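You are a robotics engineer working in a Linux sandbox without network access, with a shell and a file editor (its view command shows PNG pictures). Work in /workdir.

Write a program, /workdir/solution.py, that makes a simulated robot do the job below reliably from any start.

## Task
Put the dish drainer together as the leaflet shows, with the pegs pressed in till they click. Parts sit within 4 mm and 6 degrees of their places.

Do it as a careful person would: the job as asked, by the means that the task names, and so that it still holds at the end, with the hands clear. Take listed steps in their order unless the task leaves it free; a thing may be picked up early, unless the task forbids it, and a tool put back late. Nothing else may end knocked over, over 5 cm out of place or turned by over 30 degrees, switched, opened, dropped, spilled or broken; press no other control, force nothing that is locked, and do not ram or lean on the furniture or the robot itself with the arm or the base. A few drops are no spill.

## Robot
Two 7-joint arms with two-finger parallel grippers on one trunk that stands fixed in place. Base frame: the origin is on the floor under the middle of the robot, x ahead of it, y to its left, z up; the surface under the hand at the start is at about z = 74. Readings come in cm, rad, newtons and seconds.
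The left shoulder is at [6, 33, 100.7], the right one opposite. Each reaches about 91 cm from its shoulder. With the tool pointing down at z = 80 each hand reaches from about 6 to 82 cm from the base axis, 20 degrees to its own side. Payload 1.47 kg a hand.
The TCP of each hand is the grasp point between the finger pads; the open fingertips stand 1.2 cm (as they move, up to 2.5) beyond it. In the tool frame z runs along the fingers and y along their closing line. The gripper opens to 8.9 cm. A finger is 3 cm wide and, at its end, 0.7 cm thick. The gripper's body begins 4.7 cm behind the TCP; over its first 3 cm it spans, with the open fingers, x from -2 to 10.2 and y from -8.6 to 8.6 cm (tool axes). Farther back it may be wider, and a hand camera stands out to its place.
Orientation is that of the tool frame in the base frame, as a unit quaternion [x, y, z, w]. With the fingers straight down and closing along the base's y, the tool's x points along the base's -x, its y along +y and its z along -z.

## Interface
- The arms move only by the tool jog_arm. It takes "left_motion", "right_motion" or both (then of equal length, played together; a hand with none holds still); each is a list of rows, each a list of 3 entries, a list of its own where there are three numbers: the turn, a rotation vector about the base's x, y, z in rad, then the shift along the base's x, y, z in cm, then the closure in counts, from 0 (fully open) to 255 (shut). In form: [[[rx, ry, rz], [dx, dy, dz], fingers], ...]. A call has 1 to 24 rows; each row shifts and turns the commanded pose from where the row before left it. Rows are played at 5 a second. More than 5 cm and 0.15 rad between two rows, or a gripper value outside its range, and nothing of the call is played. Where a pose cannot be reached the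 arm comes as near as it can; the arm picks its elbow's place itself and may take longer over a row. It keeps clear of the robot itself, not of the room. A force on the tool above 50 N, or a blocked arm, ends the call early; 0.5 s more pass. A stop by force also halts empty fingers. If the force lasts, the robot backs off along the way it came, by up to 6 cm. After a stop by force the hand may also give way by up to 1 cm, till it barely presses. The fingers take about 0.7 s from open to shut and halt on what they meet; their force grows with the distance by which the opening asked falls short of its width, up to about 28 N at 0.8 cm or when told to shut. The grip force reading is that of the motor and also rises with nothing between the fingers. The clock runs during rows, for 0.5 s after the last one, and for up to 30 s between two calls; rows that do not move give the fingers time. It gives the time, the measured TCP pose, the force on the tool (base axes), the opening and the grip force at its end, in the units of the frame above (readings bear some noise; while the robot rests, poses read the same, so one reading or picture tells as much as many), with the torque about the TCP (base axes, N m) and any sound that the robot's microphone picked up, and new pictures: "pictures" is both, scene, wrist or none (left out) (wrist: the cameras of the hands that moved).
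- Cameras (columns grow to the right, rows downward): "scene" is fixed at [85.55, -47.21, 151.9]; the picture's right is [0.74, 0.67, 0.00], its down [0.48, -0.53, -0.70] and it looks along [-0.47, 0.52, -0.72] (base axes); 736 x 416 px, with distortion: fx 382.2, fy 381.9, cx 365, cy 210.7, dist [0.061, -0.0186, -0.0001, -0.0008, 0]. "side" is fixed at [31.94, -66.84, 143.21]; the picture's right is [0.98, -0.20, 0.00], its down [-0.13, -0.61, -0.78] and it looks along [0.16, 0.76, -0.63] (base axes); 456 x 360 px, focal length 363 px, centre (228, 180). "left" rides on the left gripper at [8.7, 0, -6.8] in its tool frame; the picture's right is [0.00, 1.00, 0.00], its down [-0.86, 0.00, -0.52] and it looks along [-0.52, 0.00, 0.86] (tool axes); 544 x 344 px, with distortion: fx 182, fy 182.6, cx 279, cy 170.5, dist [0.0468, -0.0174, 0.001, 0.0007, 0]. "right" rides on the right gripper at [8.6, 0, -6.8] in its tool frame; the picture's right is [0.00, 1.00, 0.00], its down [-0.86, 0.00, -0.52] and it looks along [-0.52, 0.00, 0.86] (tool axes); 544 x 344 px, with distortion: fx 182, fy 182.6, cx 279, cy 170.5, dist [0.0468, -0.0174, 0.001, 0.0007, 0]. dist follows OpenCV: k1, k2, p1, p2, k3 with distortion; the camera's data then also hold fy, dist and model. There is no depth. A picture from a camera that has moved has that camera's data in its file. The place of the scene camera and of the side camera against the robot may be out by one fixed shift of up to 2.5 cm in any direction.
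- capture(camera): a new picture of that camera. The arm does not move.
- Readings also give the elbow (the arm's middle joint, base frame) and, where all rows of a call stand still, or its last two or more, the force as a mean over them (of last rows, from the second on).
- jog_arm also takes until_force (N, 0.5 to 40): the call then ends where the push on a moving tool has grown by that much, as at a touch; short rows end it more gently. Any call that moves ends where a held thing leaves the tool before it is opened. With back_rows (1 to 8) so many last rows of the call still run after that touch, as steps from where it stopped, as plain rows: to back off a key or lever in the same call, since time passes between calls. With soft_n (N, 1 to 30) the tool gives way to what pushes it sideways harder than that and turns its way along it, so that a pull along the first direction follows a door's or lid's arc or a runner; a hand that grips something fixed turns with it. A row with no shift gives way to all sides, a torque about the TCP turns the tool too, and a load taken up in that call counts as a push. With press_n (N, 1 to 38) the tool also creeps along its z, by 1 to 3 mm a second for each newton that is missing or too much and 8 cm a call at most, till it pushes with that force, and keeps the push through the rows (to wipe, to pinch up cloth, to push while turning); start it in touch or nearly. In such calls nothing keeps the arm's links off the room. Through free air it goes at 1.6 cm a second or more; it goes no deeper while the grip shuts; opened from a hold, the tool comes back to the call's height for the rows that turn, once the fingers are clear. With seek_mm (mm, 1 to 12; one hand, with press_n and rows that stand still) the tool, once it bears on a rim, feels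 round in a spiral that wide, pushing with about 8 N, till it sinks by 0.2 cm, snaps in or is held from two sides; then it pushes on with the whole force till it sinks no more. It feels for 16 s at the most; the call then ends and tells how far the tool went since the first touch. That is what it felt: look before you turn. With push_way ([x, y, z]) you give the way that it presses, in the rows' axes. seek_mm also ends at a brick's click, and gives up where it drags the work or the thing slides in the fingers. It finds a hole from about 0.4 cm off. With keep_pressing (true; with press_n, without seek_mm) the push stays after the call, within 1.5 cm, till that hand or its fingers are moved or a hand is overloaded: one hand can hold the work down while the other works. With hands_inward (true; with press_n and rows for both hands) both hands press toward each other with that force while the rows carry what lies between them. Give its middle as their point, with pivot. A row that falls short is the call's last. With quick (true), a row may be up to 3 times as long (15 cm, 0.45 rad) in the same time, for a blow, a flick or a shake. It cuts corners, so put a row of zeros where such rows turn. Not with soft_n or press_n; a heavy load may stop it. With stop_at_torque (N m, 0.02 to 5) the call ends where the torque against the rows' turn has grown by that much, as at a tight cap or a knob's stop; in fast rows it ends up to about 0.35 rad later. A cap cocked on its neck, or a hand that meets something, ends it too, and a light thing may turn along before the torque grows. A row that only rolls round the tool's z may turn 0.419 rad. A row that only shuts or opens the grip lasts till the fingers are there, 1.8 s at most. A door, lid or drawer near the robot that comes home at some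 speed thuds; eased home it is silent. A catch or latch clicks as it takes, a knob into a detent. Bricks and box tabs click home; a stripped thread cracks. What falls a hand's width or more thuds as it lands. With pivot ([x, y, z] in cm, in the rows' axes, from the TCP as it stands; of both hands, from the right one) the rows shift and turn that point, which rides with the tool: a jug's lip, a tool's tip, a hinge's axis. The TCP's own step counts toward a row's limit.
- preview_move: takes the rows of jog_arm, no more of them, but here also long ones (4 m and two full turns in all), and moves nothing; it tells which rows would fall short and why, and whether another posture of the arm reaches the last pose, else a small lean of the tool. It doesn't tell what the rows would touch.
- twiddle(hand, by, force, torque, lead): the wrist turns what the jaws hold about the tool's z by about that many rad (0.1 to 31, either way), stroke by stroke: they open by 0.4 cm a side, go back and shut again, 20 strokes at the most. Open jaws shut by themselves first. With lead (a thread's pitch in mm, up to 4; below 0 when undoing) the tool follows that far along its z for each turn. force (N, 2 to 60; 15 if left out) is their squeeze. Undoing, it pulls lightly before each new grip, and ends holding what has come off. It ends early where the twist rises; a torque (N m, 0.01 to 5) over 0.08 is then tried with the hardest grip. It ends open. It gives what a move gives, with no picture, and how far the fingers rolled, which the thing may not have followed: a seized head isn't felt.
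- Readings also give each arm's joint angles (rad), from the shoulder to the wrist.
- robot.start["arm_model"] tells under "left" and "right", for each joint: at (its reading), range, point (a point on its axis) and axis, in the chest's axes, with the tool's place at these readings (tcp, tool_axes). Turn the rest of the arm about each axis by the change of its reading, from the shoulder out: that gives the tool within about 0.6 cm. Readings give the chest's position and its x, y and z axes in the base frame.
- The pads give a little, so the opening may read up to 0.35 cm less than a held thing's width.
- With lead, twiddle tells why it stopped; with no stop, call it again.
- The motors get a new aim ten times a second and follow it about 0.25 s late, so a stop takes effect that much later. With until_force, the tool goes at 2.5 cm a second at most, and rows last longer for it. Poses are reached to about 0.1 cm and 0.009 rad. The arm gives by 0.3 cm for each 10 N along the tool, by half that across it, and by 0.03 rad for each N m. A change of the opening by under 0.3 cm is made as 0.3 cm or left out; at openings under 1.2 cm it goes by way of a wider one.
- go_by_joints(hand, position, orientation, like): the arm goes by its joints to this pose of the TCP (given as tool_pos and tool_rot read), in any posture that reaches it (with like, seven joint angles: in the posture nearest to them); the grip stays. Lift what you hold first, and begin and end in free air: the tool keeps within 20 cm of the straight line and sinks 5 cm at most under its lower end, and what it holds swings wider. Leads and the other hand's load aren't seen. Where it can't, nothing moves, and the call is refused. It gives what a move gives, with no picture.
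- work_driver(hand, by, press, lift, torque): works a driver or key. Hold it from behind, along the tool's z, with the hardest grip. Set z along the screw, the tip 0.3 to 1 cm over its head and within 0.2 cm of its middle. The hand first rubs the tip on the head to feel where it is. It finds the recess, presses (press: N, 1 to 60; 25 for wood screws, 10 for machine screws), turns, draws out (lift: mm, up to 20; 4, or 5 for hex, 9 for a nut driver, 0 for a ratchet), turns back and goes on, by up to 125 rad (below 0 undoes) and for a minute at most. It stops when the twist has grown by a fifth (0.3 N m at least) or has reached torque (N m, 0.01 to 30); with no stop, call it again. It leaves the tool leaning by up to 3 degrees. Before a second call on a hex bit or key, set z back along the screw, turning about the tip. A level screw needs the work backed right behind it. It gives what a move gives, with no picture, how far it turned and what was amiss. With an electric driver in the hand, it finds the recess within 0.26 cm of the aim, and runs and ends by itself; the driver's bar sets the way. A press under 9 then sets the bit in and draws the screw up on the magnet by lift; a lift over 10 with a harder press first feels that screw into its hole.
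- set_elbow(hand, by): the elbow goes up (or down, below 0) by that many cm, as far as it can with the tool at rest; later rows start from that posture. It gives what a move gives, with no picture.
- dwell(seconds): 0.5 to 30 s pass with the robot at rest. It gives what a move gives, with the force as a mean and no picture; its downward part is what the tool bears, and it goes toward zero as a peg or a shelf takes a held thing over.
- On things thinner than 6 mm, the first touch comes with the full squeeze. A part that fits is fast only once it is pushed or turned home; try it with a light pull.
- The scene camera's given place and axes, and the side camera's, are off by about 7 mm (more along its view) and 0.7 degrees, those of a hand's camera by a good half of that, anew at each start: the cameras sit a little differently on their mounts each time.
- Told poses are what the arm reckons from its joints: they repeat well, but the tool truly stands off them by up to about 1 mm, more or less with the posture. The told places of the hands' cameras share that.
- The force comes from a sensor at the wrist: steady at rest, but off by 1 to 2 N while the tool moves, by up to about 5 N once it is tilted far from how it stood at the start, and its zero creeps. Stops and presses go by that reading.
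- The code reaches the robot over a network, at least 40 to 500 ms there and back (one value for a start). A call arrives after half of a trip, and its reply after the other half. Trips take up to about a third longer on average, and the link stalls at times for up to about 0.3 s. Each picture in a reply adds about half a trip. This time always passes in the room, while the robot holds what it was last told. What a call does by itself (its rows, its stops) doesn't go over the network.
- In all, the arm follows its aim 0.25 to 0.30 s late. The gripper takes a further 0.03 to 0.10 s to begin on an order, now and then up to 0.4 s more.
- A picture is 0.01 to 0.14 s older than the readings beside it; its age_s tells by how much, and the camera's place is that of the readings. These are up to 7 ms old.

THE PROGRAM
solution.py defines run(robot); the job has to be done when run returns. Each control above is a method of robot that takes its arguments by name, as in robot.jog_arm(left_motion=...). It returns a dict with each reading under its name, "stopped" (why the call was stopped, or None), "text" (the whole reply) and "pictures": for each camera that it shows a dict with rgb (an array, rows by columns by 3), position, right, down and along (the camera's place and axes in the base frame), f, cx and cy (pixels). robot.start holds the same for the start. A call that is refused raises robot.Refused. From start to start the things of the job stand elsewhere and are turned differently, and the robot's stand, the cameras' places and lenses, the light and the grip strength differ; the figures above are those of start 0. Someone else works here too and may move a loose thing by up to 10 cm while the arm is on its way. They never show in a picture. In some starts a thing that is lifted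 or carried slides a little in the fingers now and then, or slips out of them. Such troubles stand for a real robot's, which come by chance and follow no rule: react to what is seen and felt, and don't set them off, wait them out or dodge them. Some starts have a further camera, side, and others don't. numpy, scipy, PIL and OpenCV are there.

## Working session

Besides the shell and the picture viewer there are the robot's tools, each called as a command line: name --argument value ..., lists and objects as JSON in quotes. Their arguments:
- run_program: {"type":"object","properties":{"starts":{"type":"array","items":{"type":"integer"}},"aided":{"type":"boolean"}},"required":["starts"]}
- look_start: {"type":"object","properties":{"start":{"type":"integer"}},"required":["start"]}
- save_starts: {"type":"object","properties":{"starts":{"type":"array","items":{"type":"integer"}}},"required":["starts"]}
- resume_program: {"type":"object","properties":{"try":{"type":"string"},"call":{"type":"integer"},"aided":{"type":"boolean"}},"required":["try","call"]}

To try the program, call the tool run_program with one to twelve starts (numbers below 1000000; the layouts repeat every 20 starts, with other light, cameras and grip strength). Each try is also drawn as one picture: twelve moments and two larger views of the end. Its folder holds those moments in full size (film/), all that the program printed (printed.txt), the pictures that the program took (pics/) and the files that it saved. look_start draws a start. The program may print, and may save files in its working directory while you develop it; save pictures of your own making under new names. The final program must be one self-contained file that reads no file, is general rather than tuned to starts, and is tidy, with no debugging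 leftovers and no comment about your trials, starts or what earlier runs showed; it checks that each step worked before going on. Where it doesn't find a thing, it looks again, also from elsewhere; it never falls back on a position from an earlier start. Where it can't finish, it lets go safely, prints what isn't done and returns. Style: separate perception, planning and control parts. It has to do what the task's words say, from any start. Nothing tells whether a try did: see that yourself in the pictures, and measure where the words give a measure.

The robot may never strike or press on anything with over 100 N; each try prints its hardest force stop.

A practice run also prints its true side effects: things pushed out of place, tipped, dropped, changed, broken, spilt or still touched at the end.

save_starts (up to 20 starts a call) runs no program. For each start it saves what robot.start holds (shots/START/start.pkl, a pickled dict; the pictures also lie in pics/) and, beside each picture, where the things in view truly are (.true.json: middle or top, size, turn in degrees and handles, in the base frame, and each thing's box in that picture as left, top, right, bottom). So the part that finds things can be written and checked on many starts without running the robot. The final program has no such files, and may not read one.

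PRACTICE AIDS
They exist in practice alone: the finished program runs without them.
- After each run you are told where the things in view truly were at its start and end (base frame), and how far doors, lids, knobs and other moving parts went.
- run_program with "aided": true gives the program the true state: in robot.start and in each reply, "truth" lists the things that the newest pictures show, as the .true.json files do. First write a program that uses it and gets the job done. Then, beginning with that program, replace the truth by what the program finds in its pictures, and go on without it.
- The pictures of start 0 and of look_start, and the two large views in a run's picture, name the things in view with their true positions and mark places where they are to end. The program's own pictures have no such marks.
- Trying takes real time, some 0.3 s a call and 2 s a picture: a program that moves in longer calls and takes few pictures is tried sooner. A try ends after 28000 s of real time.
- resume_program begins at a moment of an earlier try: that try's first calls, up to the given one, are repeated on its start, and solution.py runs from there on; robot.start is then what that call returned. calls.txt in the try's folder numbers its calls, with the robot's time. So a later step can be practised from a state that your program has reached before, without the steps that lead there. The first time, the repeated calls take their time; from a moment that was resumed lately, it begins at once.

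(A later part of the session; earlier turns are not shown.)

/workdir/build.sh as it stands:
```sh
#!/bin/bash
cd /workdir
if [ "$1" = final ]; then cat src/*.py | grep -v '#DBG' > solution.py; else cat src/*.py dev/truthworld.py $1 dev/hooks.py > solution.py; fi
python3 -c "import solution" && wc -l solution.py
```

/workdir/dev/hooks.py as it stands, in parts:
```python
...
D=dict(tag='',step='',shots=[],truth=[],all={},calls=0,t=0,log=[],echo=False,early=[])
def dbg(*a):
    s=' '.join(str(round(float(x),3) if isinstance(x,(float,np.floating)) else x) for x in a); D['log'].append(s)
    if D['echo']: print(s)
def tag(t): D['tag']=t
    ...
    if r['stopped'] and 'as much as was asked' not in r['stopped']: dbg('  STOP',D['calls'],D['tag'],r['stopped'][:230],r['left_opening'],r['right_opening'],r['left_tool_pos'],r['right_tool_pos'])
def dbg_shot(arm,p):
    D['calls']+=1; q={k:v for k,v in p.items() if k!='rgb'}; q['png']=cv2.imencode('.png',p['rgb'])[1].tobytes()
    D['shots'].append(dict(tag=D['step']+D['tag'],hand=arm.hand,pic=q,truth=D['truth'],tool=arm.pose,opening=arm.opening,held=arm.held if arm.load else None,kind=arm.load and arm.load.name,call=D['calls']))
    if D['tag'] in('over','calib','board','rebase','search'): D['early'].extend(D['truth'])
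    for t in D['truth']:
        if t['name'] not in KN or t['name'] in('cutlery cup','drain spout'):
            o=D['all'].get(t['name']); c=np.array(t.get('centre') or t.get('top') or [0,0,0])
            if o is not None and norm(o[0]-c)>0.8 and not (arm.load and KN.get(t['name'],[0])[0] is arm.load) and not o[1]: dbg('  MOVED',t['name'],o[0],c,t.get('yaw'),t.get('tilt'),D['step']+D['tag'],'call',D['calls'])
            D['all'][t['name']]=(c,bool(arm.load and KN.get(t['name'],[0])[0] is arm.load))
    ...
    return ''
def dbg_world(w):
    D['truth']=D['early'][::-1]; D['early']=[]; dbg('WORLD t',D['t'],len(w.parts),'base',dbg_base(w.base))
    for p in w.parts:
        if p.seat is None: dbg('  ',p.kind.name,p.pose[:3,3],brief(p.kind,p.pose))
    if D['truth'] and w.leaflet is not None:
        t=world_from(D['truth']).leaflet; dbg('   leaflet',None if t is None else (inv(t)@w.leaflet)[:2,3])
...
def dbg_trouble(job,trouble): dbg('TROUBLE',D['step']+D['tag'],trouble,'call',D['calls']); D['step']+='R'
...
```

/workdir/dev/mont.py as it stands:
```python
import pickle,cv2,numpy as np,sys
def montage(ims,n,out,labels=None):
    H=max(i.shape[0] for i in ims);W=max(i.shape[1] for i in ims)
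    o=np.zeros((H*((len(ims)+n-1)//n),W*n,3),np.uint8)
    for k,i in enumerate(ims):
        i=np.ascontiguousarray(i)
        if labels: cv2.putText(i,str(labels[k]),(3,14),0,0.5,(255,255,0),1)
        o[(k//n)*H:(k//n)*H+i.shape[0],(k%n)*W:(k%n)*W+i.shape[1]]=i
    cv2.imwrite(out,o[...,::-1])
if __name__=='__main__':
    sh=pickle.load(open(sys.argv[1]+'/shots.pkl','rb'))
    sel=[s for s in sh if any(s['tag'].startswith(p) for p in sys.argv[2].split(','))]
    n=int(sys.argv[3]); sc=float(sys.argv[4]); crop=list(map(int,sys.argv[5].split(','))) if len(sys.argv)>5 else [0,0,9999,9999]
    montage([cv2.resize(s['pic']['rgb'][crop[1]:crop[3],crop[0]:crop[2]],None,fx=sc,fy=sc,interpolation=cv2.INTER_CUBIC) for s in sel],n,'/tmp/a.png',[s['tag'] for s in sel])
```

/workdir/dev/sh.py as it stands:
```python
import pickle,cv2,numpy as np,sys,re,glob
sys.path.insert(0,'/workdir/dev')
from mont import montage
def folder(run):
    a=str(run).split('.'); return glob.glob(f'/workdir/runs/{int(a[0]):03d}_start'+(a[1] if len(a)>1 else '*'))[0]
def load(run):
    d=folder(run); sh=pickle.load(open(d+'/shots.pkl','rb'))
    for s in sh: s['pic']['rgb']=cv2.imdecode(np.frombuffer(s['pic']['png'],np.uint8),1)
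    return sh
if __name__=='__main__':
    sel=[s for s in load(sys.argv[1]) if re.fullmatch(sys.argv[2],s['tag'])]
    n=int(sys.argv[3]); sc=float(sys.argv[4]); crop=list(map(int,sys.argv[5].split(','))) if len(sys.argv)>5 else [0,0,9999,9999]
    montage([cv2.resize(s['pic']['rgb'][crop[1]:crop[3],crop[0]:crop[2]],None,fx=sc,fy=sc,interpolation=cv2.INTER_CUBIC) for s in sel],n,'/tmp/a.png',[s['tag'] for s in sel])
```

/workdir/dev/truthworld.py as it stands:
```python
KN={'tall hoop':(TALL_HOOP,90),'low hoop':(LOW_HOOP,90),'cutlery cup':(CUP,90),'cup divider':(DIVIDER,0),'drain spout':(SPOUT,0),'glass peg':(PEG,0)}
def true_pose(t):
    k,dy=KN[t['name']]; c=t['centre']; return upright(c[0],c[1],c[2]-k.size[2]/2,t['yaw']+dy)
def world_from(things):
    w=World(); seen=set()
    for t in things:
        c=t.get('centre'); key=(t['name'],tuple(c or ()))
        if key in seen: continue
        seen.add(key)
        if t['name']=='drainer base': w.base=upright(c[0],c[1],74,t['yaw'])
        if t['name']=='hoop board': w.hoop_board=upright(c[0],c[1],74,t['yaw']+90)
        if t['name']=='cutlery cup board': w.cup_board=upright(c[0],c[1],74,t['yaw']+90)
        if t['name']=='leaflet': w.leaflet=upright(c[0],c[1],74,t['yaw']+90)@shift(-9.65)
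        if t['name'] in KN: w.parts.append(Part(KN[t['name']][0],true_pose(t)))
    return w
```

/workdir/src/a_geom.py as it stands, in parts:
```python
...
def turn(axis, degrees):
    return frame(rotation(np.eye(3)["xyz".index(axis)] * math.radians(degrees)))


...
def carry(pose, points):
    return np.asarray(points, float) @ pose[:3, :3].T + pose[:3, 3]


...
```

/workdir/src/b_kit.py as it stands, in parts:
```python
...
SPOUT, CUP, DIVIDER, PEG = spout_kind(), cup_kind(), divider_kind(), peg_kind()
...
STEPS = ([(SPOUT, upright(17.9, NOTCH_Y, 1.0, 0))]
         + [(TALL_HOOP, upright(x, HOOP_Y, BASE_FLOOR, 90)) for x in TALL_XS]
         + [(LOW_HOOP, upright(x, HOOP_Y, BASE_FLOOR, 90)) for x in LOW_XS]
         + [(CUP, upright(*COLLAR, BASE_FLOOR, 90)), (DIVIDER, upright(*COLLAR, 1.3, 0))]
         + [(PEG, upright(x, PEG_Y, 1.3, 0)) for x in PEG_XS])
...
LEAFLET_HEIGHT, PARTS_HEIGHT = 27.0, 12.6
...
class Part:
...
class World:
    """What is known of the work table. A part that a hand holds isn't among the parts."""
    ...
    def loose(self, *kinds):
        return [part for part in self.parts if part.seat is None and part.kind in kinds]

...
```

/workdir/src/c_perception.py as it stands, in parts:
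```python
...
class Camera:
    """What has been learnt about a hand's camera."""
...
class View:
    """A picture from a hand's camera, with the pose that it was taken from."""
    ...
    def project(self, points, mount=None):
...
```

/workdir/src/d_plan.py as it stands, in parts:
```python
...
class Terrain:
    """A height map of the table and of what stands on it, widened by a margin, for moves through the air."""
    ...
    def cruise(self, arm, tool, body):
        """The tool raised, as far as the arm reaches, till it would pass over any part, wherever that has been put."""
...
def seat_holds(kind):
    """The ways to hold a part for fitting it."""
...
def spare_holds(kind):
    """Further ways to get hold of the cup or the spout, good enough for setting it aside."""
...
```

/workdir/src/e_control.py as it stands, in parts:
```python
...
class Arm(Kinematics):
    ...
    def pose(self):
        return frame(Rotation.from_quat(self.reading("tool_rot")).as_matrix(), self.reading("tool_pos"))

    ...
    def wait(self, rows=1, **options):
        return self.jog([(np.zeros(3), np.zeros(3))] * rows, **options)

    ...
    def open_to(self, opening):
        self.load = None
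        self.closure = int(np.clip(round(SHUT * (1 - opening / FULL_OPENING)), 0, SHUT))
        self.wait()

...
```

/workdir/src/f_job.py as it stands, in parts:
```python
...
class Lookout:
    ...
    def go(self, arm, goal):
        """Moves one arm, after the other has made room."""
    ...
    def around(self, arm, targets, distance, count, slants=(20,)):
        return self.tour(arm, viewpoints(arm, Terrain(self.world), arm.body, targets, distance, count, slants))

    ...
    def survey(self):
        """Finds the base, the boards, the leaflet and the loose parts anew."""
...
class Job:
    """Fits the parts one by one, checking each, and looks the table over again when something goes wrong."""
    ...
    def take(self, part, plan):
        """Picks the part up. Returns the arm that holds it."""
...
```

```bash
cd /workdir; cat src/f_job.py
```

```text
# ========================================================================================= the job

def facing_like(pose, earlier):
    """A rectangle's pose, turned half round if that is more like its earlier one."""
    return pose if earlier is None or angle_between(pose, earlier) < 90 else pose @ turn("z", 180)


class Lookout:
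    """Takes the hands' cameras to where they can see, and keeps the world up to date."""
    # For the left hand, and mirrored for the right: the place looked at, the camera's azimuth and its slant.
    OVERVIEWS = [[((50, 33), 0, -10), ((58, 3), 0, -20), ((48, 20), -90, -5)],
                 [((45, 45), 20, 0), ((48, 8), -45, -10), ((66, 18), 0, -25)]]

    def __init__(self, world, arms):
        self.world, self.arms = world, arms
        self.active = None

    def park(self, arm):
        arm.travel(shift(24, 52 * arm.side, self.world.table + 34) @ tool_down(45 * arm.side), Terrain(self.world))

    def go(self, arm, goal):
        """Moves one arm, after the other has made room."""
        if self.active is not arm:
            for other in self.arms.values():
                if other is not arm:
                    self.park(other)
            self.active = arm
        return arm.travel(goal, Terrain(self.world))

    def tour(self, arm, poses):
        if poses and angle_between(arm.pose, poses[-1]) < angle_between(arm.pose, poses[0]):
            poses = poses[::-1]
        views = []
        for pose in poses:
            self.go(arm, pose)
            views.append(arm.look())
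        return views

    def around(self, arm, targets, distance, count, slants=(20,)):
        return self.tour(arm, viewpoints(arm, Terrain(self.world), arm.body, targets, distance, count, slants))

    def nearest(self, point):
        return min(self.arms.values(), key=lambda arm: norm(arm.shoulder[:2] - point[:2]))

    def missing(self):
        """The kinds of which a part is neither known to be on the table nor in a hand."""
        known = [part.kind for part in self.world.parts] + [arm.load for arm in self.arms.values()]
        kinds = [kind for kind, _ in STEPS]
        return [kind for kind in dict.fromkeys(kinds) if known.count(kind) < kinds.count(kind)]

    def survey(self):
        """Finds the base, the boards, the leaflet and the loose parts anew."""
        world = self.world
        world.unknown = LEAFLET_HEIGHT
        base, boards = self.overview()
        world.parts, world.unknown = world.seated(), PARTS_HEIGHT
        world.move_base(facing_like(base, world.base))
        arms = list(self.arms.values())[::-1]
        for arm in arms:
            if not arm.camera.calibrated:
                self.calibrate(arm)
            elif arm is arms[0]:
                tag('rebase')  #DBG
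                self.measure_base(arm, self.around(arm, [carry(world.base, (0, 0, 2))], 24, 3), (1.5, 1.0, 0.5, 0.25))
            for board in boards:
                if self.nearest(board[:3, 3]) is arm:
                    self.inspect_board(arm, board)
        if world.hoop_board is None or world.cup_board is None:
            raise Trouble("the two boards couldn't be told apart")
        self.search_table()
        world.unknown = 0
        dbg_world(world)  #DBG

    def overview(self):
        """The rough poses of the base and of the boards."""
        world, views = self.world, []
        for spots in self.OVERVIEWS:
            tag('over')  #DBG
            for arm in self.arms.values():
                poses = [looking_at((x, y * arm.side, world.table), 46, azimuth * arm.side, off) for (x, y), azimuth, off in spots]
                views += self.tour(arm, [Terrain(world).hover(pose, arm.body) for pose in poses])
                learn_table([view for view in views if view.camera is arm.camera], world.table)
            survey = Survey(views, world.table, *WORK_AREA, 1.0, 22)
            bases, boards = find_rectangles(survey, "base", BASE_HALF, 2, 1), find_rectangles(survey, "wood", BOARD_HALF, 1, 2)
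            world.leaflet = find_leaflet(views, world.table)
            if bases and len(boards) == 2 and world.leaflet is not None:
                break
        if not bases or len(boards) < 2:
            raise Trouble("the base and the two boards weren't all found")
        return bases[0], boards

    def calibrate(self, arm):
        world, views = self.world, []
        for count in (7, 5):
            tag('calib')  #DBG
            views += self.around(arm, carry(world.base, [(5, 0, 2), (-5, 0, 2)]), 22, count, (20, 45, -8))
            base = calibrate(views, orient_base(views, world.base))
            if base is not None:
                world.move_base(base)
                return
        raise Trouble(f"the {arm.hand} camera couldn't be calibrated on the base")

    def inspect_board(self, arm, board):
        """Measures a board, tells which of the two it is, and finds its parts."""
        world = self.world
        tag('board')  #DBG
        views = self.around(arm, [carry(board, (0, 0, 3))], 32, 5, (15, 25))
        fit = fit_board(views, board)
        dbg('board', fit.matched, fit.sought, fit.pose[:3, 3], yaw_of(fit.pose))  #DBG
        if fit.share < 0.4:
            raise Trouble("a board isn't where it was")
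        board = world.flat(fit.pose)
        if world.cup_board is None:
            ways = [pose for pose in (board, board @ turn("z", 180)) if len(parts_in_holders(views, pose, [PEG], PEG_HOLDERS)) > 1]
        else:
            ways = [facing_like(board, world.cup_board)] if gap(board, world.cup_board) < 15 else []
        if not ways:
            world.hoop_board = board
            world.parts += parts_in_holders(views, board, HOOPS, HOOP_SLOTS)
            return
        world.cup_board = board = ways[0]
        world.parts += parts_in_holders(views, board, [PEG], PEG_HOLDERS) + parts_in_holders(views, board, [DIVIDER], [DIVIDER_SLOT])
        self.find_free_parts(views, board[:2, 3], 27)

    def find_free_parts(self, views, centre, radius):
        for kind in self.missing():
            fit = find_free(views, self.world, kind, centre, radius) if kind in (CUP, SPOUT) else None
            if fit:
                self.world.parts.append(Part(kind, fit.pose))

    def search_table(self):
        """Looks over the work area, piece by piece, for parts that are still missing."""
        for spot in grid((40, 58), (-12, -36, 12, 36), (self.world.table,)):
            if self.missing():
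                tag('search')  #DBG
                self.find_free_parts(self.around(self.nearest(spot), [spot], 32, 4, (15, 25)), spot[:2], 18)

    def measure_part(self, part, views):
        """Updates a loose part's pose from close views."""
        world = self.world
        if part.in_holder:
            fit = fit_upright(views, part.kind, part.pose, world.part_cloud([part]))
        else:
            fit = fit_free(views, world, part.kind, part.pose, world.obstacles([part]))
        dbg_part(' part', part, fit)  #DBG
        latest = part_marks(views[-1], part.kind, fit.pose, 0.25, world.obstacles([part]), part.kind.size[2] - 3)
        dbg('   latest', (abs(latest.errors(fit.pose)) < 1.2).sum(), latest.sought)  #DBG
        if fit.share < 0.45 or fit.matched < 12:
            raise Trouble(f"the {part.kind.name} isn't where it was")
        part.pose = fit.pose

    def measure_base(self, arm, views, reaches=(1.0, 0.5, 0.25)):
        world = self.world
        fit = fit_base(views, world.base, world.free_bores(), world.part_cloud(), arm.load and carry(arm.held, arm.load.cloud), reaches)
        dbg(' base', D['tag'], fit.matched, fit.sought, (inv(world.base) @ fit.pose)[:3, 3], round(yaw_of(inv(world.base) @ fit.pose), 2), fit.doubt[2:], dbg_base(fit.pose))  #DBG
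        if fit.share < 0.45 or fit.matched < 15:
            raise Trouble("the base isn't where it was")
        world.move_base(fit.pose)

    def measure_load(self, arm, view):
        """Updates how the part sits in the hand."""
        fit = fit_in_hand(view, arm.load, arm.held)
        dbg_held(arm, fit)  #DBG
        arm.hold = Hold(inv(fit.pose), arm.hold.width)

    def confirm(self, arm, part):
        """Checks that a part that was let go stands where it should."""
        world = self.world
        tag('out')  #DBG
        views = [arm.look()]
        for count in (3, 0):
            fit = fit_upright(views, part.kind, part.pose, world.part_cloud([part]))
            dbg_part(' out', part, fit)  #DBG
            if fit.share > 0.5 and fit.matched > 10 and norm(carry(fit.pose, part.kind.middle) - carry(part.pose, part.kind.middle)) < 0.5:
                return True
            tag('again')  #DBG
            views += self.around(arm, [carry(part.pose, part.kind.middle)], 20, count)
        return False


class Job:
    """Fits the parts one by one, checking each, and looks the table over again when something goes wrong."""
    TROUBLES_PER_STEP = 6
    INNER_PECKS = [(0.14, 0), (0, 0.14), (-0.14, 0), (0, -0.14)]
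    OUTER_PECKS = ring(0.27, 0, 8)[:, :2]

    def __init__(self, robot):
        self.link = Link(robot)
        self.arms = {hand: Arm(self.link, hand) for hand in ("left", "right")}
        self.world = World()
        self.planner = Planner(self.world, self.arms)
        self.lookout = Lookout(self.world, self.arms)
        self.surveyed = False

    def run(self):
        for number, (kind, seat) in enumerate(STEPS):
            if not self.accomplish(kind, seat):
                print("Not fitted:", ", ".join(kind.name for kind, _ in STEPS[number:]))
                break
        self.finish()

    def accomplish(self, kind, seat):
        """Does one of the leaflet's steps. True if it was done."""
        for _ in range(self.TROUBLES_PER_STEP):
            try:
                if not self.surveyed:
                    self.lookout.survey()
                    self.surveyed = True
                self.fit(kind, seat)
                return True
            except Trouble as trouble:
                print(f"Fitting the {kind.name}: {trouble}.")
                dbg_trouble(self, trouble)  #DBG
                self.surveyed = False
        return False

    def finish(self):
        try:
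            for arm in self.arms.values():
                if arm.load:
                    self.put_away(arm)
            tag('end')  #DBG
            self.lookout.around(self.arms["right"], [carry(self.world.base, (0, 0, 4))], 30, 3)  #DBG
            if self.lookout.active:
                self.lookout.park(self.lookout.active)
        except Trouble as trouble:
            print(f"Clearing the hands: {trouble}.")

    def fit(self, kind, seat):
        world, planner = self.world, self.planner
        for arm in self.arms.values():
            if arm.load is kind and arm.hold.width == kind.width:
                target = planner.best_target(arm, alike(kind, world.base @ seat))
                if target is not None:
                    return self.insert(arm, inv(world.base) @ target)
            if arm.load:
                self.put_away(arm)
        if not world.loose(kind):
            raise Trouble("it wasn't found")
        for _ in range(4):
            move = planner.next_move(kind, seat)
            if move is None:
                break
            part, plan, to_seat = move
            if to_seat:
                return self.insert(self.take(part, plan), inv(world.base) @ plan.target)
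            self.put_down(self.take(part, plan), plan.target)
        raise Trouble("it can't be brought to its place")

    def take(self, part, plan):
        """Picks the part up. Returns the arm that holds it."""
        arm, hold, kind, lookout = plan.arm, plan.hold, part.kind, self.lookout
        dbg_step(self, part, plan)  #DBG
        views = []
        if kind in (CUP, SPOUT, DIVIDER):
            tag('see')  #DBG
            views = lookout.around(arm, [carry(part.pose, kind.middle)], 17, 3, (30,))
            lookout.measure_part(part, views)

        def before(distance):
            return shift(*(distance * hold.way(part.pose))) @ part.pose @ hold.tool_in_part

        terrain, body = Terrain(self.world), hand_body(plan.opening)
        clear = next((distance for distance in range(4, 20) if terrain.lift(before(distance), body) == 0), 20)
        arm.open_to(plan.opening)
        if not lookout.go(arm, before(clear)):
            raise Trouble(f"the hand didn't get to the {kind.name}")
        tag('pre')  #DBG
        views.append(arm.look())
        lookout.measure_part(part, views)
        arm.settle(before(clear), tolerance=0.15)
        try:
            if arm.slide(before(0)[:3, 3] - arm.pose[:3, 3], 0.6, until_force=4):
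                raise Trouble(f"the hand met something on its way to the {kind.name}")
            tag('at')  #DBG
            views.append(arm.look())
            lookout.measure_part(part, views)
            arm.settle(before(0), tolerance=0.06)
            arm.open_to(0)
            dbg(' grip', arm.opening, arm.reading('gripper_force'), arm.reading('contact_force'))  #DBG
            if abs(arm.opening - hold.width) > GRIP_TOLERANCE:
                arm.open_to(plan.opening)
                raise Trouble(f"the fingers missed the {kind.name}")
        except Trouble:
            arm.slide(clear * hold.way(part.pose), 1.5)
            raise
        self.world.parts.remove(part)
        arm.load, arm.hold = kind, Hold(inv(gripped(kind, inv(hold.tool_in_part), inv(arm.pose) @ part.pose)), hold.width)
        tag('lift')  #DBG
        arm.slide(3.5 * UP, 0.7)
        lookout.measure_load(arm, arm.look())
        return arm

    def let_go(self, arm, part):
        """Leaves the load where it is, as `part`."""
        hold = arm.hold
        arm.open_to(hold.release)
        self.world.parts.append(part)
        arm.slide(5 * hold.way(part.pose), 1.0)

    def put_down(self, arm, target):
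        """Sets the cup or the spout down on a free spot."""
        self.lookout.go(arm, raised(target @ arm.hold.tool_in_part, 1.0))
        arm.feel_down(2.5)
        self.let_go(arm, Part(arm.load, target))

    def put_away(self, arm):
        """Frees the hand: its load goes into a holder or on to a free spot."""
        target = self.planner.resting_place(arm)
        if target is None:
            raise Trouble(f"there is no place to put the {arm.load.name} down")
        if arm.load in (CUP, SPOUT):
            return self.put_down(arm, target)
        self.lookout.go(arm, raised(target @ arm.hold.tool_in_part, HOLDER_DEPTH + 1.5))
        self.lookout.measure_load(arm, arm.look())
        if not any(self.peck(arm, target, HOLDER_DEPTH, offset) for offset in [(0, 0), *self.INNER_PECKS, *self.OUTER_PECKS]):
            raise Trouble(f"the {arm.load.name} doesn't go into its holder")
        self.let_go(arm, Part(arm.load, target, in_holder=True))

    @staticmethod
    def height(arm, target):
        return (arm.pose @ arm.held)[2, 3] - target[2, 3]

    def is_in(self, arm, target):
        """True if the load is down at the target; a peg stops short of that till it is pressed."""
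        return self.height(arm, target) < (0.8 if arm.load is PEG else 0.25)

    def peck(self, arm, target, entry, offset, seek=False):
        """Lets the load down from a little beside the target. True if it went in; else it is lifted again."""
        arm.settle(shift(*offset) @ raised(target, entry + 0.5) @ arm.hold.tool_in_part, arm.held[:3, 3])
        met = arm.feel_down(min(entry + 1.0, 2.9))
        dbg_in(arm, target, offset)  #DBG
        if met and seek and not self.is_in(arm, target):
            arm.seek()
            dbg_in(arm, target, 'seek'); dbg('   ', self.link.readings['text'][:260])  #DBG
        if entry > 3 and self.height(arm, target) < entry - 1.0:
            arm.feel_down(self.height(arm, target) + 0.5, step=0.4)
            dbg_in(arm, target, 'on')  #DBG
        if not self.is_in(arm, target) and self.height(arm, target) < entry - 0.15:
            arm.feel_down(self.height(arm, target) + 0.3, force=8, step=0.15)
            dbg_in(arm, target, 'push')  #DBG
        if self.is_in(arm, target):
            return True
        arm.slide((entry + 0.5 - self.height(arm, target)) * UP, 0.5)
        return False

    def press(self, arm, target):
        """Presses a peg till it clicks."""
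        for force in (16, 22, 28):
            arm.feel_down(self.height(arm, target) + 1.0, force=force, step=0.1)
            dbg_in(arm, target, force)  #DBG
            if self.link.readings.get("heard") or self.height(arm, target) < 0.1:
                return
        raise Trouble("the peg didn't click")

    def insert(self, arm, seat):
        world, lookout, kind = self.world, self.lookout, arm.load
        seek = kind in (SPOUT, CUP)
        rounds = [[((0, 0), seek)] + [(offset, False) for offset in self.INNER_PECKS],
                  [((0, 0), True)] + [(offset, False) for offset in self.OUTER_PECKS]]
        for pecks in rounds:
            self.aim(arm, seat)
            for offset, seek in pecks:
                if self.peck(arm, world.base @ seat, kind.entry, offset, seek):
                    return self.fasten(arm, seat)
        tag('stuck'); arm.look()  #DBG
        self.put_away(arm)
        raise Trouble("it doesn't go into its place")

    def aim(self, arm, seat):
        """Measures the base and the load, and brings the load close over its seat."""
        world, lookout = self.world, self.lookout
        tag('hover')  #DBG
        views = lookout.tour(arm, [view_of_base(arm, Terrain(world), arm.body, world.base, world.base @ seat @ arm.hold.tool_in_part)])
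        lookout.measure_base(arm, views)
        lookout.measure_load(arm, views[0])
        lookout.go(arm, raised(world.base @ seat @ arm.hold.tool_in_part, arm.load.entry + 1.5))
        tag('near')  #DBG
        views.append(arm.look())
        lookout.measure_base(arm, views)
        lookout.measure_load(arm, views[1])

    def fasten(self, arm, seat):
        """Presses the load home where that is needed, lets go, and checks that it stays."""
        world, kind = self.world, arm.load
        if kind is PEG:
            self.press(arm, world.base @ seat)
        tag('in')  #DBG
        view = arm.look()
        dbg_basefit(self, arm, view)  #DBG
        part = Part(kind, world.base @ seat, seat)
        self.let_go(arm, part)
        if not self.lookout.confirm(arm, part):
            dbg('UNCONFIRMED')  #DBG


def run(robot):
    Job(robot).run()
```

```bash
cd /workdir/dev; grep -E "==|STOP|TROUBLE|HEARD" ../runs/010_start8/log.txt | cut -c1-220 | head -40; python3 - <<'E'
from sh import *
sh=load('10.8')
print([ (i,s['tag']) for i,s in enumerate(sh) if 'search' in s['tag']][:20])
for t in sh[-1]['truth']: print({k:v for k,v in t.items() if k!='box'})
E
```

```text
== 0cup_ right cost 0.0 lean 0 w 5.6 t 131.9 call 78
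== 0spo_ right cost 0.2 lean 0 w 3.4 t 189.7 call 110
  STOP 140 near stopped in row 2 (right hand): it sank and bears again, or is held from two sides; the commanded pose is now the measured one 8.88 3.4 [24.02, 52.01, 107.99] [46.04, -5.85, 77.6]
== 1tal_ left cost 0.0 lean 20 w 0.6 t 249.1 call 144
  STOP 161 hover stopped in row 4 (left hand): the held thing left the tool; the commanded pose is now the measured one 0.0 4.59 [51.6, 18.06, 97.67] [24.0, -52.03, 108.03]
TROUBLE 1tal_hover the tall hoop slipped out of the fingers call 161
== 1tal_ left cost 0.0 lean 20 w 0.6 t 503.4 call 293
  STOP 308 hover stopped in row 5 (left hand): the held thing left the tool; the commanded pose is now the measured one 0.0 4.59 [44.53, 39.38, 97.8] [23.94, -51.99, 108.03]
TROUBLE 1tal_hover the tall hoop slipped out of the fingers call 308
== 1tal_ left cost 0.0 lean 20 w 0.6 t 744.4 call 434
  STOP 443 lift stopped in row 5 (left hand): the held thing left the tool; the commanded pose is now the measured one 0.0 4.59 [59.86, 39.14, 88.52] [23.93, -52.02, 107.93]
TROUBLE 1tal_lift the tall hoop slipped out of the fingers call 443
== 1tal_ left cost 0.0 lean 20 w 0.6 t 992.9 call 574
== 2tal_ left cost 0.0 lean 20 w 0.6 t 1120.8 call 650
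TROUBLE 2tal_stuck the tall hoop doesn't go into its holder call 849
TROUBLE 2tal_Ragain it wasn't found call 1048
TROUBLE 2tal_RRsearch it wasn't found call 1179
TROUBLE 2tal_RRRsearch it wasn't found call 1312
TROUBLE 2tal_RRRRsearch it wasn't found call 1442
TROUBLE 2tal_RRRRRsearch it wasn't found call 1574
TROUBLE 2tal_RRRRRRsearch it wasn't found call 1705
[(69, '1tal_Rsearch'), (70, '1tal_Rsearch'), (71, '1tal_Rsearch'), (72, '1tal_Rsearch'), (73, '1tal_Rsearch'), (74, '1tal_Rsearch'), (75, '1tal_Rsearch'), (76, '1tal_Rsearch'), (77, '1tal_Rsearch'), (78, '1tal_Rsearch'), (79, '1tal_Rsearch'), (80, '1tal_Rsearch'), (81, '1tal_Rsearch'), (82, '1tal_Rsearch'), (83, '1tal_Rsearch'), (84, '1tal_Rsearch'), (85, '1tal_Rsearch'), (86, '1tal_Rsearch'), (87, '1tal_Rsearch'), (88, '1tal_Rsearch')]
{'name': 'drainer base', 'centre': [50.0, 12.5, 75.6], 'size': [32.0, 21.0, 3.2], 'yaw': -86.0, 'tilt': 0, 'foot_top_z': [74.0, 77.2]}
{'name': 'tall hoop', 'centre': [53.1, 23.2, 78.5], 'size': [0.6, 11.7, 9.8], 'yaw': -86.0, 'tilt': 46, 'foot_top_z': [74.8, 82.1]}
{'name': 'tall hoop', 'centre': [52.2, 26.5, 79.8], 'size': [0.6, 11.7, 9.8], 'yaw': -86.0, 'tilt': 5, 'foot_top_z': [74.9, 84.8]}
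{'name': 'tall hoop', 'centre': [43.1, 49.1, 77.6], 'size': [0.6, 11.7, 9.8], 'yaw': 126.0, 'tilt': 90, 'foot_top_z': [77.3, 77.9]}
{'name': 'tall hoop', 'centre': [50.8, 19.0, 76.1], 'size': [0.6, 11.7, 9.8], 'yaw': -15.0, 'tilt': 90, 'foot_top_z': [74.8, 77.4]}
{'name': 'low hoop', 'centre': [58.5, 46.8, 78.1], 'size': [0.6, 8.3, 6.4], 'yaw': -80.0, 'tilt': 0, 'foot_top_z': [74.9, 81.3]}
{'name': 'low hoop', 'centre': [42.2, 51.4, 78.1], 'size': [0.6, 8.3, 6.4], 'yaw': -80.0, 'tilt': 0, 'foot_top_z': [74.9, 81.3]}
{'name': 'cutlery cup', 'centre': [49.5, -22.6, 79.6], 'size': [5.6, 9.0, 9.5], 'yaw': -90.0, 'tilt': 0, 'foot_top_z': [74.9, 84.4]}
{'name': 'cup divider', 'centre': [41.5, -29.0, 80.5], 'size': [4.8, 0.3, 11.2], 'yaw': -90.0, 'tilt': 0, 'foot_top_z': [74.9, 86.1]}
{'name': 'drain spout', 'centre': [45.8, -5.7, 75.9], 'size': [5.4, 4.8, 2.2], 'yaw': -86.0, 'tilt': 4, 'foot_top_z': [74.6, 77.2]}
{'name': 'glass peg', 'centre': [62.5, -15.5, 80.8], 'size': [1.9, 1.9, 11.4], 'yaw': 90.0, 'tilt': 0, 'foot_top_z': [75.1, 86.4]}
{'name': 'glass peg', 'centre': [62.5, -22.0, 80.8], 'size': [1.9, 1.9, 11.4], 'yaw': 90.0, 'tilt': 0, 'foot_top_z': [75.1, 86.4]}
{'name': 'glass peg', 'centre': [62.5, -28.5, 80.8], 'size': [1.9, 1.9, 11.4], 'yaw': 90.0, 'tilt': 0, 'foot_top_z': [75.1, 86.4]}
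{'name': 'leaflet', 'centre': [83.0, 18.7, 87.3], 'size': [42.0, 19.3, 26.5], 'yaw': -100.0, 'tilt': 0, 'foot_top_z': [74.0, 100.5]}
{'name': 'hoop board', 'centre': [51.0, 45.4, 75.6], 'size': [23.0, 30.0, 3.3], 'yaw': -80.0, 'tilt': 0, 'foot_top_z': [74.0, 77.3]}
{'name': 'cutlery cup board', 'centre': [51.5, -23.5, 75.7], 'size': [23.0, 30.0, 3.4], 'yaw': -90.0, 'tilt': 0, 'foot_top_z': [74.0, 77.4]}
```

```bash
cd /workdir/dev; python3 - <<'E'
from sh import *
sh=load('10.8')
sel=[s for s in sh if s['tag']=='2tal_RRRsearch'][8:16]
montage([cv2.resize(s['pic']['rgb'],None,fx=1.5,fy=1.5,interpolation=cv2.INTER_CUBIC) for s in sel[2:8]],2,'/tmp/a.png',[s['tag'] for s in sel])
E
```

```text
(no output)
```

View /tmp/a.png

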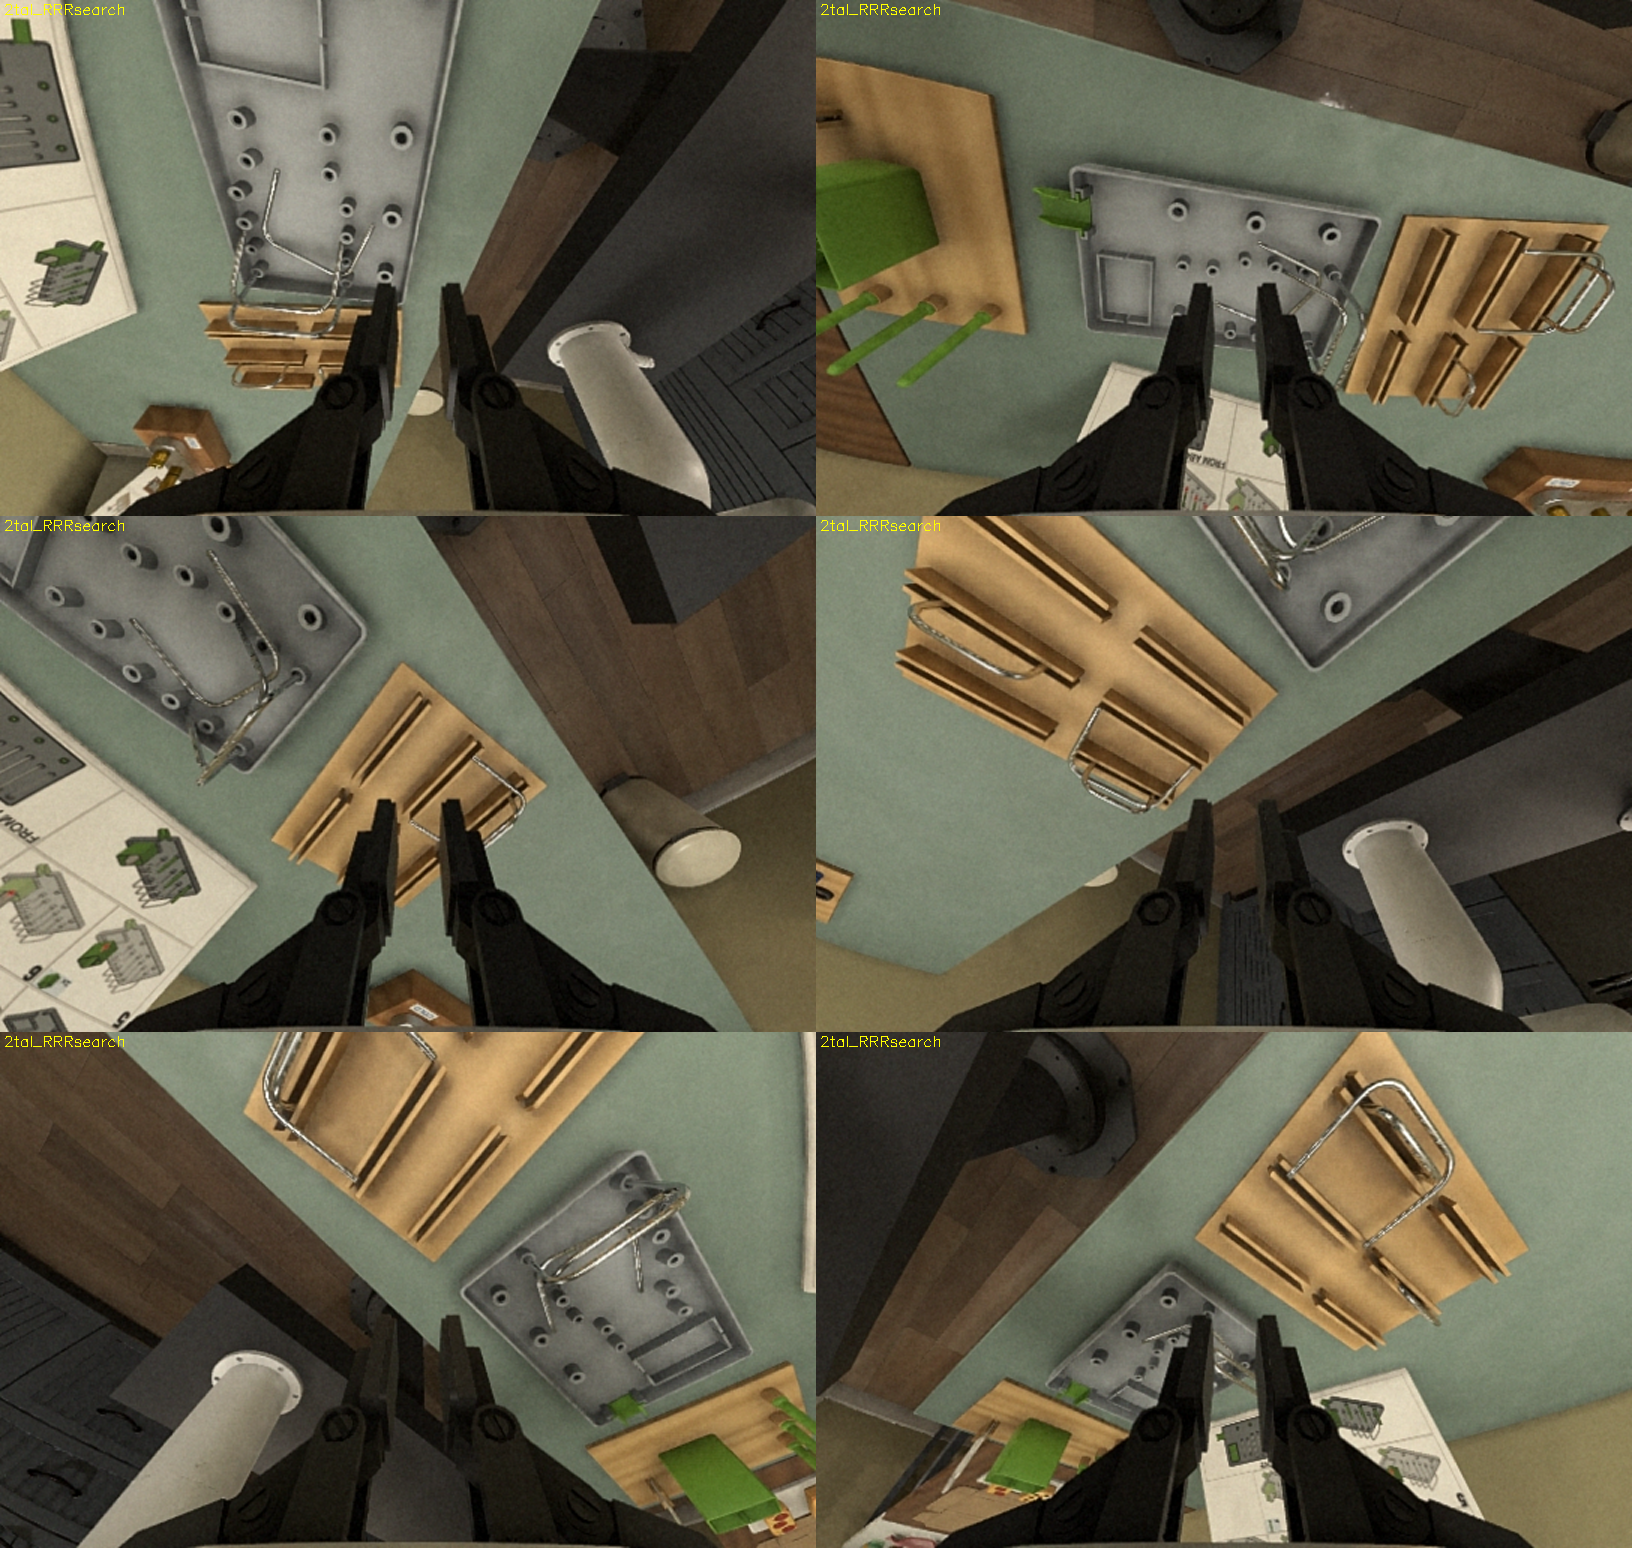

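```bash
cd /workdir; cp -r src /tmp/src_v2; python3 - <<'E'
import re
s=open('dev/hooks.py').read()
s=s.replace("call=D['calls']))\n    if D['tag'] in","call=D['calls'],world=snap(),mount=arm.camera.mount.copy(),cast=arm.camera.cast.copy(),tab=arm.camera.table.copy(),drop=D.get('drop')))\n    if D['tag'] in")
s=s.replace("def dbg_shot(","""def snap():
    w=D.get('world')
    return w and dict(base=w.base,hoop_board=w.hoop_board,cup_board=w.cup_board,leaflet=w.leaflet,parts=[(p.kind.name,p.pose,p.seat,p.in_holder) for p in w.parts])
def dbg_shot(""")
s=s.replace("def dbg_world(w):\n","def dbg_world(w):\n    D['world']=w\n")
open('dev/hooks.py','w').write(s)
s=open('dev/off.py').read()
s+='''
KINDS={k.name:k for k,_ in STEPS}
def view2(s):
    v=View(s['pic'],s['tool'],s['opening'],Camera(s['mount'],s['cast'],s['tab'],True)); v.s=s; return v
def world_of(s):
    d=dict(s['world']); d['parts']=[Part(KINDS[n],p,seat,h) for n,p,seat,h in d['parts']]; return World(unknown=0,**d)
'''
open('dev/off.py','w').write(s)
E
cat > dev/exp2.py <<'E'

def run(robot):
    job=Job(robot); lo=job.lookout; w=job.world; lo.survey()
    rng=np.random.default_rng(int(abs(w.base[0,3])*1000))
    for n,k in enumerate([1,0,2,9,5,8,3,7,10,6]):
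        kind,seat=STEPS[k]
        try:
            picks=[(p,t) for p in w.loose(kind) for t in itertools.islice(job.planner.picks(p,seat_holds(kind)+(spare_holds(kind) if kind in (CUP,SPOUT) else [])),1)]
            if not picks: dbg('no pick',kind.name); continue
            part,plan=picks[rng.integers(len(picks))]
            arm=job.take(part,plan); goal=arm.pose.copy(); t=rng.uniform(0.15,1)
            goal[:2,3]+=t*((w.base@seat)[:2,3]-goal[:2,3])
            goal=Terrain(w).cruise(arm,goal@turn('z',rng.uniform(-40,40)),arm.body); lo.go(arm,goal)
            spot=carry(arm.pose@arm.held,kind.middle); D['drop']=(kind.name,spot.copy()); arm.open_to(min(8.9,arm.opening+2.5)); arm.wait(5)
            spot[2]=w.table+2; w.unknown=PARTS_HEIGHT; tag(f'drop{n}'); lo.around(arm,[spot],27,6,(15,35)); w.unknown=0
        except Trouble as t:
            dbg_trouble(job,t)
E
./build.sh dev/exp2.py
```

```text
1925 solution.py
```

run_program --starts '[0,1,3,6]' --aided true

```text
start 0: the program ran to its end; ended at 617 s after 397 calls; force stops 0; side effects: drainer hoop1 was dropped, not set down; drainer cup was dropped, not set down; drainer hoop2 was dropped, not set down; drainer hoop0 was dropped, not set down; picture: runs/012_start0/film.png
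truly, at the start (base frame, cm): drainer base middle [45.8, 7.8, 75.6], turned -165.0 degrees; tall hoop middle [57.4, 53.1, 79.8], turned -96.0 degrees; tall hoop middle [55.9, 38.2, 79.8], turned -96.0 degrees; tall hoop middle [41.6, 47.2, 79.8], turned -96.0 degrees; tall hoop middle [40.8, 39.7, 79.8], turned -96.0 degrees; low hoop middle [56.7, 45.6, 78.1], turned -96.0 degrees; low hoop middle [42.3, 54.7, 78.1], turned -96.0 degrees; cutlery cup middle [35.3, -16.4, 79.6], turned 44.0 degrees; cup divider middle [40.5, -30.7, 80.5], turned -87.0 degrees; drain spout middle [53.1, -31.5, 76.0], turned 34.0 degrees; glass peg middle [60.8, -16.2, 80.8], turned 93.0 degrees; glass peg middle [61.1, -22.7, 80.8], turned 93.0 degrees; glass peg middle [61.5, -29.2, 80.8], turned 93.0 degrees; cutlery cup board middle [50.2, -24.7, 75.7], turned -87.0 degrees; leaflet middle [78.6, 6.0, 87.3], turned -87.0 degrees; hoop board middle [49.1, 46.4, 75.6], turned -96.0 degrees
truly, at the end (base frame, cm): drainer base middle [45.8, 7.8, 75.6], turned -165.0 degrees; tall hoop middle [59.7, 24.9, 76.1], turned -95.0 degrees; tall hoop middle [56.6, 25.0, 75.9], turned 50.0 degrees; tall hoop middle [54.3, 39.4, 77.0], turned 44.0 degrees; tall hoop middle [40.6, 39.8, 79.8], turned -96.0 degrees; low hoop middle [51.2, 32.8, 75.1], turned -112.0 degrees; low hoop middle [42.2, 46.1, 77.6], turned -102.0 degrees; cutlery cup middle [37.9, 1.0, 81.0], turned 72.0 degrees; cup divider middle [32.6, -11.3, 74.1], turned -61.0 degrees; drain spout middle [47.1, -22.3, 76.0], turned 14.0 degrees; glass peg middle [52.5, 2.3, 80.6], turned 77.0 degrees; glass peg middle [61.1, -22.7, 80.8], turned 93.0 degrees; glass peg middle [63.4, 16.4, 76.5], turned 125.0 degrees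; hoop board middle [49.1, 46.4, 75.6], turned -96.0 degrees; pepperoni pizza slice middle [51.5, -55.0, 76.0], turned -87.0 degrees

start 1: the program ran to its end; ended at 641 s after 389 calls; force stops 0; side effects: drainer hoop1 on the floor; drainer hoop2 was dropped, not set down; drainer hoop1 was dropped, not set down; drainer hoop0 was dropped, not set down; drainer cup was dropped, not set down; picture: runs/012_start1/film.png
truly, at the start (base frame, cm): drainer base middle [60.3, 1.8, 75.6], turned -15.0 degrees; tall hoop middle [72.0, 42.1, 79.8], turned -90.0 degrees; tall hoop middle [72.0, 27.1, 79.8], turned -90.0 degrees; tall hoop middle [56.8, 34.6, 79.8], turned -90.0 degrees; tall hoop middle [56.8, 27.1, 79.8], turned -90.0 degrees; low hoop middle [72.0, 34.6, 78.1], turned -90.0 degrees; low hoop middle [56.8, 42.1, 78.1], turned -90.0 degrees; cutlery cup middle [44.9, -23.6, 79.4], turned 158.0 degrees; cup divider middle [51.4, -40.0, 80.5], turned -92.0 degrees; drain spout middle [60.5, -44.4, 76.0], turned -148.0 degrees; glass peg middle [72.9, -27.2, 80.8], turned 88.0 degrees; glass peg middle [72.6, -33.7, 80.8], turned 88.0 degrees; glass peg middle [72.4, -40.2, 80.8], turned 88.0 degrees; cutlery cup board middle [61.6, -34.8, 75.7], turned -92.0 degrees
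truly, at the end (base frame, cm): drainer base middle [60.3, 1.8, 75.6], turned -15.0 degrees; tall hoop middle [56.6, 23.7, 76.7], turned -90.0 degrees; tall hoop middle [20.5, 55.4, 0.3], turned -115.0 degrees; tall hoop middle [50.9, 21.5, 74.8], turned 77.0 degrees; tall hoop middle [56.8, 26.9, 79.8], turned -90.0 degrees; low hoop middle [68.1, 20.0, 74.3], turned 179.0 degrees; low hoop middle [58.6, 33.2, 77.6], turned -91.0 degrees; cutlery cup middle [52.1, -13.8, 76.8], turned -36.0 degrees; cup divider middle [60.2, -17.4, 74.1], turned 147.0 degrees; drain spout middle [74.1, -17.0, 75.1], turned -174.0 degrees; glass peg middle [62.1, -15.8, 75.0], turned 160.0 degrees; glass peg middle [63.0, -21.9, 79.7], turned 92.0 degrees; glass peg middle [72.4, -40.2, 80.8], turned 88.0 degrees; hoop board middle [64.4, 34.6, 75.6], turned -90.0 degrees; leaflet middle [92.8, 8.6, 87.3], turned -92.0 degrees

start 3: the program ran to its end; ended at 732 s after 412 calls; force stops 0; side effects: drainer cup was dropped, not set down; drainer hoop3 was dropped, not set down; drainer hoop2 was dropped, not set down; drainer hoop1 was dropped, not set down; picture: runs/012_start3/film.png
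truly, at the start (base frame, cm): drainer base middle [48.8, -8.8, 75.6], turned 88.0 degrees; tall hoop middle [59.9, 32.5, 79.8], turned -94.0 degrees; tall hoop middle [59.0, 17.5, 79.8], turned -94.0 degrees; tall hoop middle [44.3, 25.9, 79.8], turned -94.0 degrees; tall hoop middle [43.8, 18.5, 79.8], turned -94.0 degrees; low hoop middle [59.5, 25.0, 78.1], turned -94.0 degrees; low hoop middle [44.8, 33.4, 78.1], turned -94.0 degrees; cutlery cup middle [38.1, -32.6, 79.6], turned -156.0 degrees; cup divider middle [40.8, -46.5, 80.5], turned -93.0 degrees; drain spout middle [53.6, -49.1, 76.0], turned -119.0 degrees; glass peg middle [62.4, -34.1, 80.8], turned 87.0 degrees; glass peg middle [62.1, -40.6, 80.8], turned 87.0 degrees; glass peg middle [61.8, -47.1, 80.8], turned 87.0 degrees; hoop board middle [51.9, 25.5, 75.6], turned -94.0 degrees; pepperoni pizza slice middle [56.5, -75.0, 76.0], turned -87.0 degrees; leaflet middle [80.8, -8.3, 87.3], turned -88.0 degrees
truly, at the end (base frame, cm): drainer base middle [48.8, -8.8, 75.6], turned 88.0 degrees; tall hoop middle [60.0, 32.5, 79.8], turned -94.0 degrees; tall hoop middle [63.6, 6.6, 76.2], turned 11.0 degrees; tall hoop middle [46.9, 8.5, 76.9], turned 88.0 degrees; tall hoop middle [43.8, 7.1, 76.0], turned 36.0 degrees; low hoop middle [47.5, -3.3, 76.3], turned -76.0 degrees; low hoop middle [45.3, 14.9, 75.9], turned -93.0 degrees; cutlery cup middle [41.2, -31.0, 79.4], turned 168.0 degrees; cup divider middle [52.0, -8.7, 76.6], turned -84.0 degrees; drain spout middle [47.8, -4.1, 76.0], turned -11.0 degrees; glass peg middle [54.1, -20.5, 76.8], turned 7.0 degrees; glass peg middle [52.7, -16.7, 75.7], turned -14.0 degrees; glass peg middle [61.8, -47.1, 80.8], turned 87.0 degrees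; leaflet middle [80.8, -8.3, 87.3], turned -88.0 degrees; hoop board middle [51.9, 25.5, 75.6], turned -94.0 degrees; cutlery cup board middle [51.0, -41.5, 75.7], turned -93.0 degrees

start 6: the program ran to its end; ended at 631 s after 383 calls; force stops 0; side effects: drainer hoop3 was dropped, not set down; drainer cup was dropped, not set down; drainer hoop1 was dropped, not set down; drainer hoop0 was dropped, not set down; picture: runs/012_start6/film.png
truly, at the start (base frame, cm): drainer base middle [51.3, -9.1, 75.6], turned -34.0 degrees; tall hoop middle [63.0, 34.0, 79.8], turned -93.0 degrees; tall hoop middle [62.1, 19.0, 79.8], turned -93.0 degrees; tall hoop middle [47.4, 27.4, 79.8], turned -93.0 degrees; tall hoop middle [46.9, 19.9, 79.8], turned -93.0 degrees; low hoop middle [62.5, 26.5, 78.1], turned -93.0 degrees; low hoop middle [47.8, 34.9, 78.1], turned -93.0 degrees; cutlery cup middle [47.8, -32.6, 79.6], turned 93.0 degrees; cup divider middle [42.4, -46.7, 80.5], turned -92.0 degrees; drain spout middle [57.4, -50.7, 76.0], turned -23.0 degrees; glass peg middle [63.8, -34.0, 80.8], turned 88.0 degrees; glass peg middle [63.6, -40.5, 80.8], turned 88.0 degrees; glass peg middle [63.4, -47.0, 80.8], turned 88.0 degrees; cutlery cup board middle [52.5, -41.6, 75.7], turned -92.0 degrees; hoop board middle [54.9, 27.0, 75.6], turned -93.0 degrees; leaflet middle [83.6, -9.4, 87.3], turned -85.0 degrees
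truly, at the end (base frame, cm): drainer base middle [51.3, -9.1, 75.6], turned -34.0 degrees; tall hoop middle [56.5, 24.1, 78.8], turned -88.0 degrees; tall hoop middle [49.5, 9.2, 76.0], turned 14.0 degrees; tall hoop middle [47.4, 27.6, 79.8], turned -93.0 degrees; tall hoop middle [44.0, 11.4, 76.6], turned 60.0 degrees; low hoop middle [62.6, 26.7, 78.1], turned -93.0 degrees; low hoop middle [47.8, 34.9, 78.1], turned -93.0 degrees; cutlery cup middle [50.9, -31.4, 77.7], turned 80.0 degrees; cup divider middle [49.4, -24.3, 74.1], turned -119.0 degrees; drain spout middle [58.8, -41.2, 76.0], turned 47.0 degrees; glass peg middle [63.8, -34.0, 80.8], turned 88.0 degrees; glass peg middle [30.4, -29.5, 74.6], turned -51.0 degrees; glass peg middle [58.2, -45.9, 75.7], turned 102.0 degrees; hoop board middle [54.9, 27.0, 75.6], turned -93.0 degrees; leaflet middle [83.6, -9.4, 87.3], turned -85.0 degrees
```

```bash
cd /workdir/dev; python3 - <<'E'
from off import *
ims=[];tags=[]
for st in (0,1,3,6):
    sh=load(f'12.{st}')
    for n in (4,5,6,7):
        ss=[s for s in sh if s['tag'].endswith(f'drop{n}')]
        if not ss: continue
        s=ss[2]; v=view2(s); name,spot=s['drop']; spot=spot.copy(); spot[2]=76
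        u=v.project(spot[None])[0]
        ims.append(cv2.resize(cv2.getRectSubPix(s['pic']['rgb'],(200,160),(float(u[0]),float(u[1]))),None,fx=2,fy=2,interpolation=cv2.INTER_CUBIC)); tags.append(f'{st} {n} {name}')
montage(ims,4,'/tmp/a.png',tags)
E
```

```text
(no output)
```

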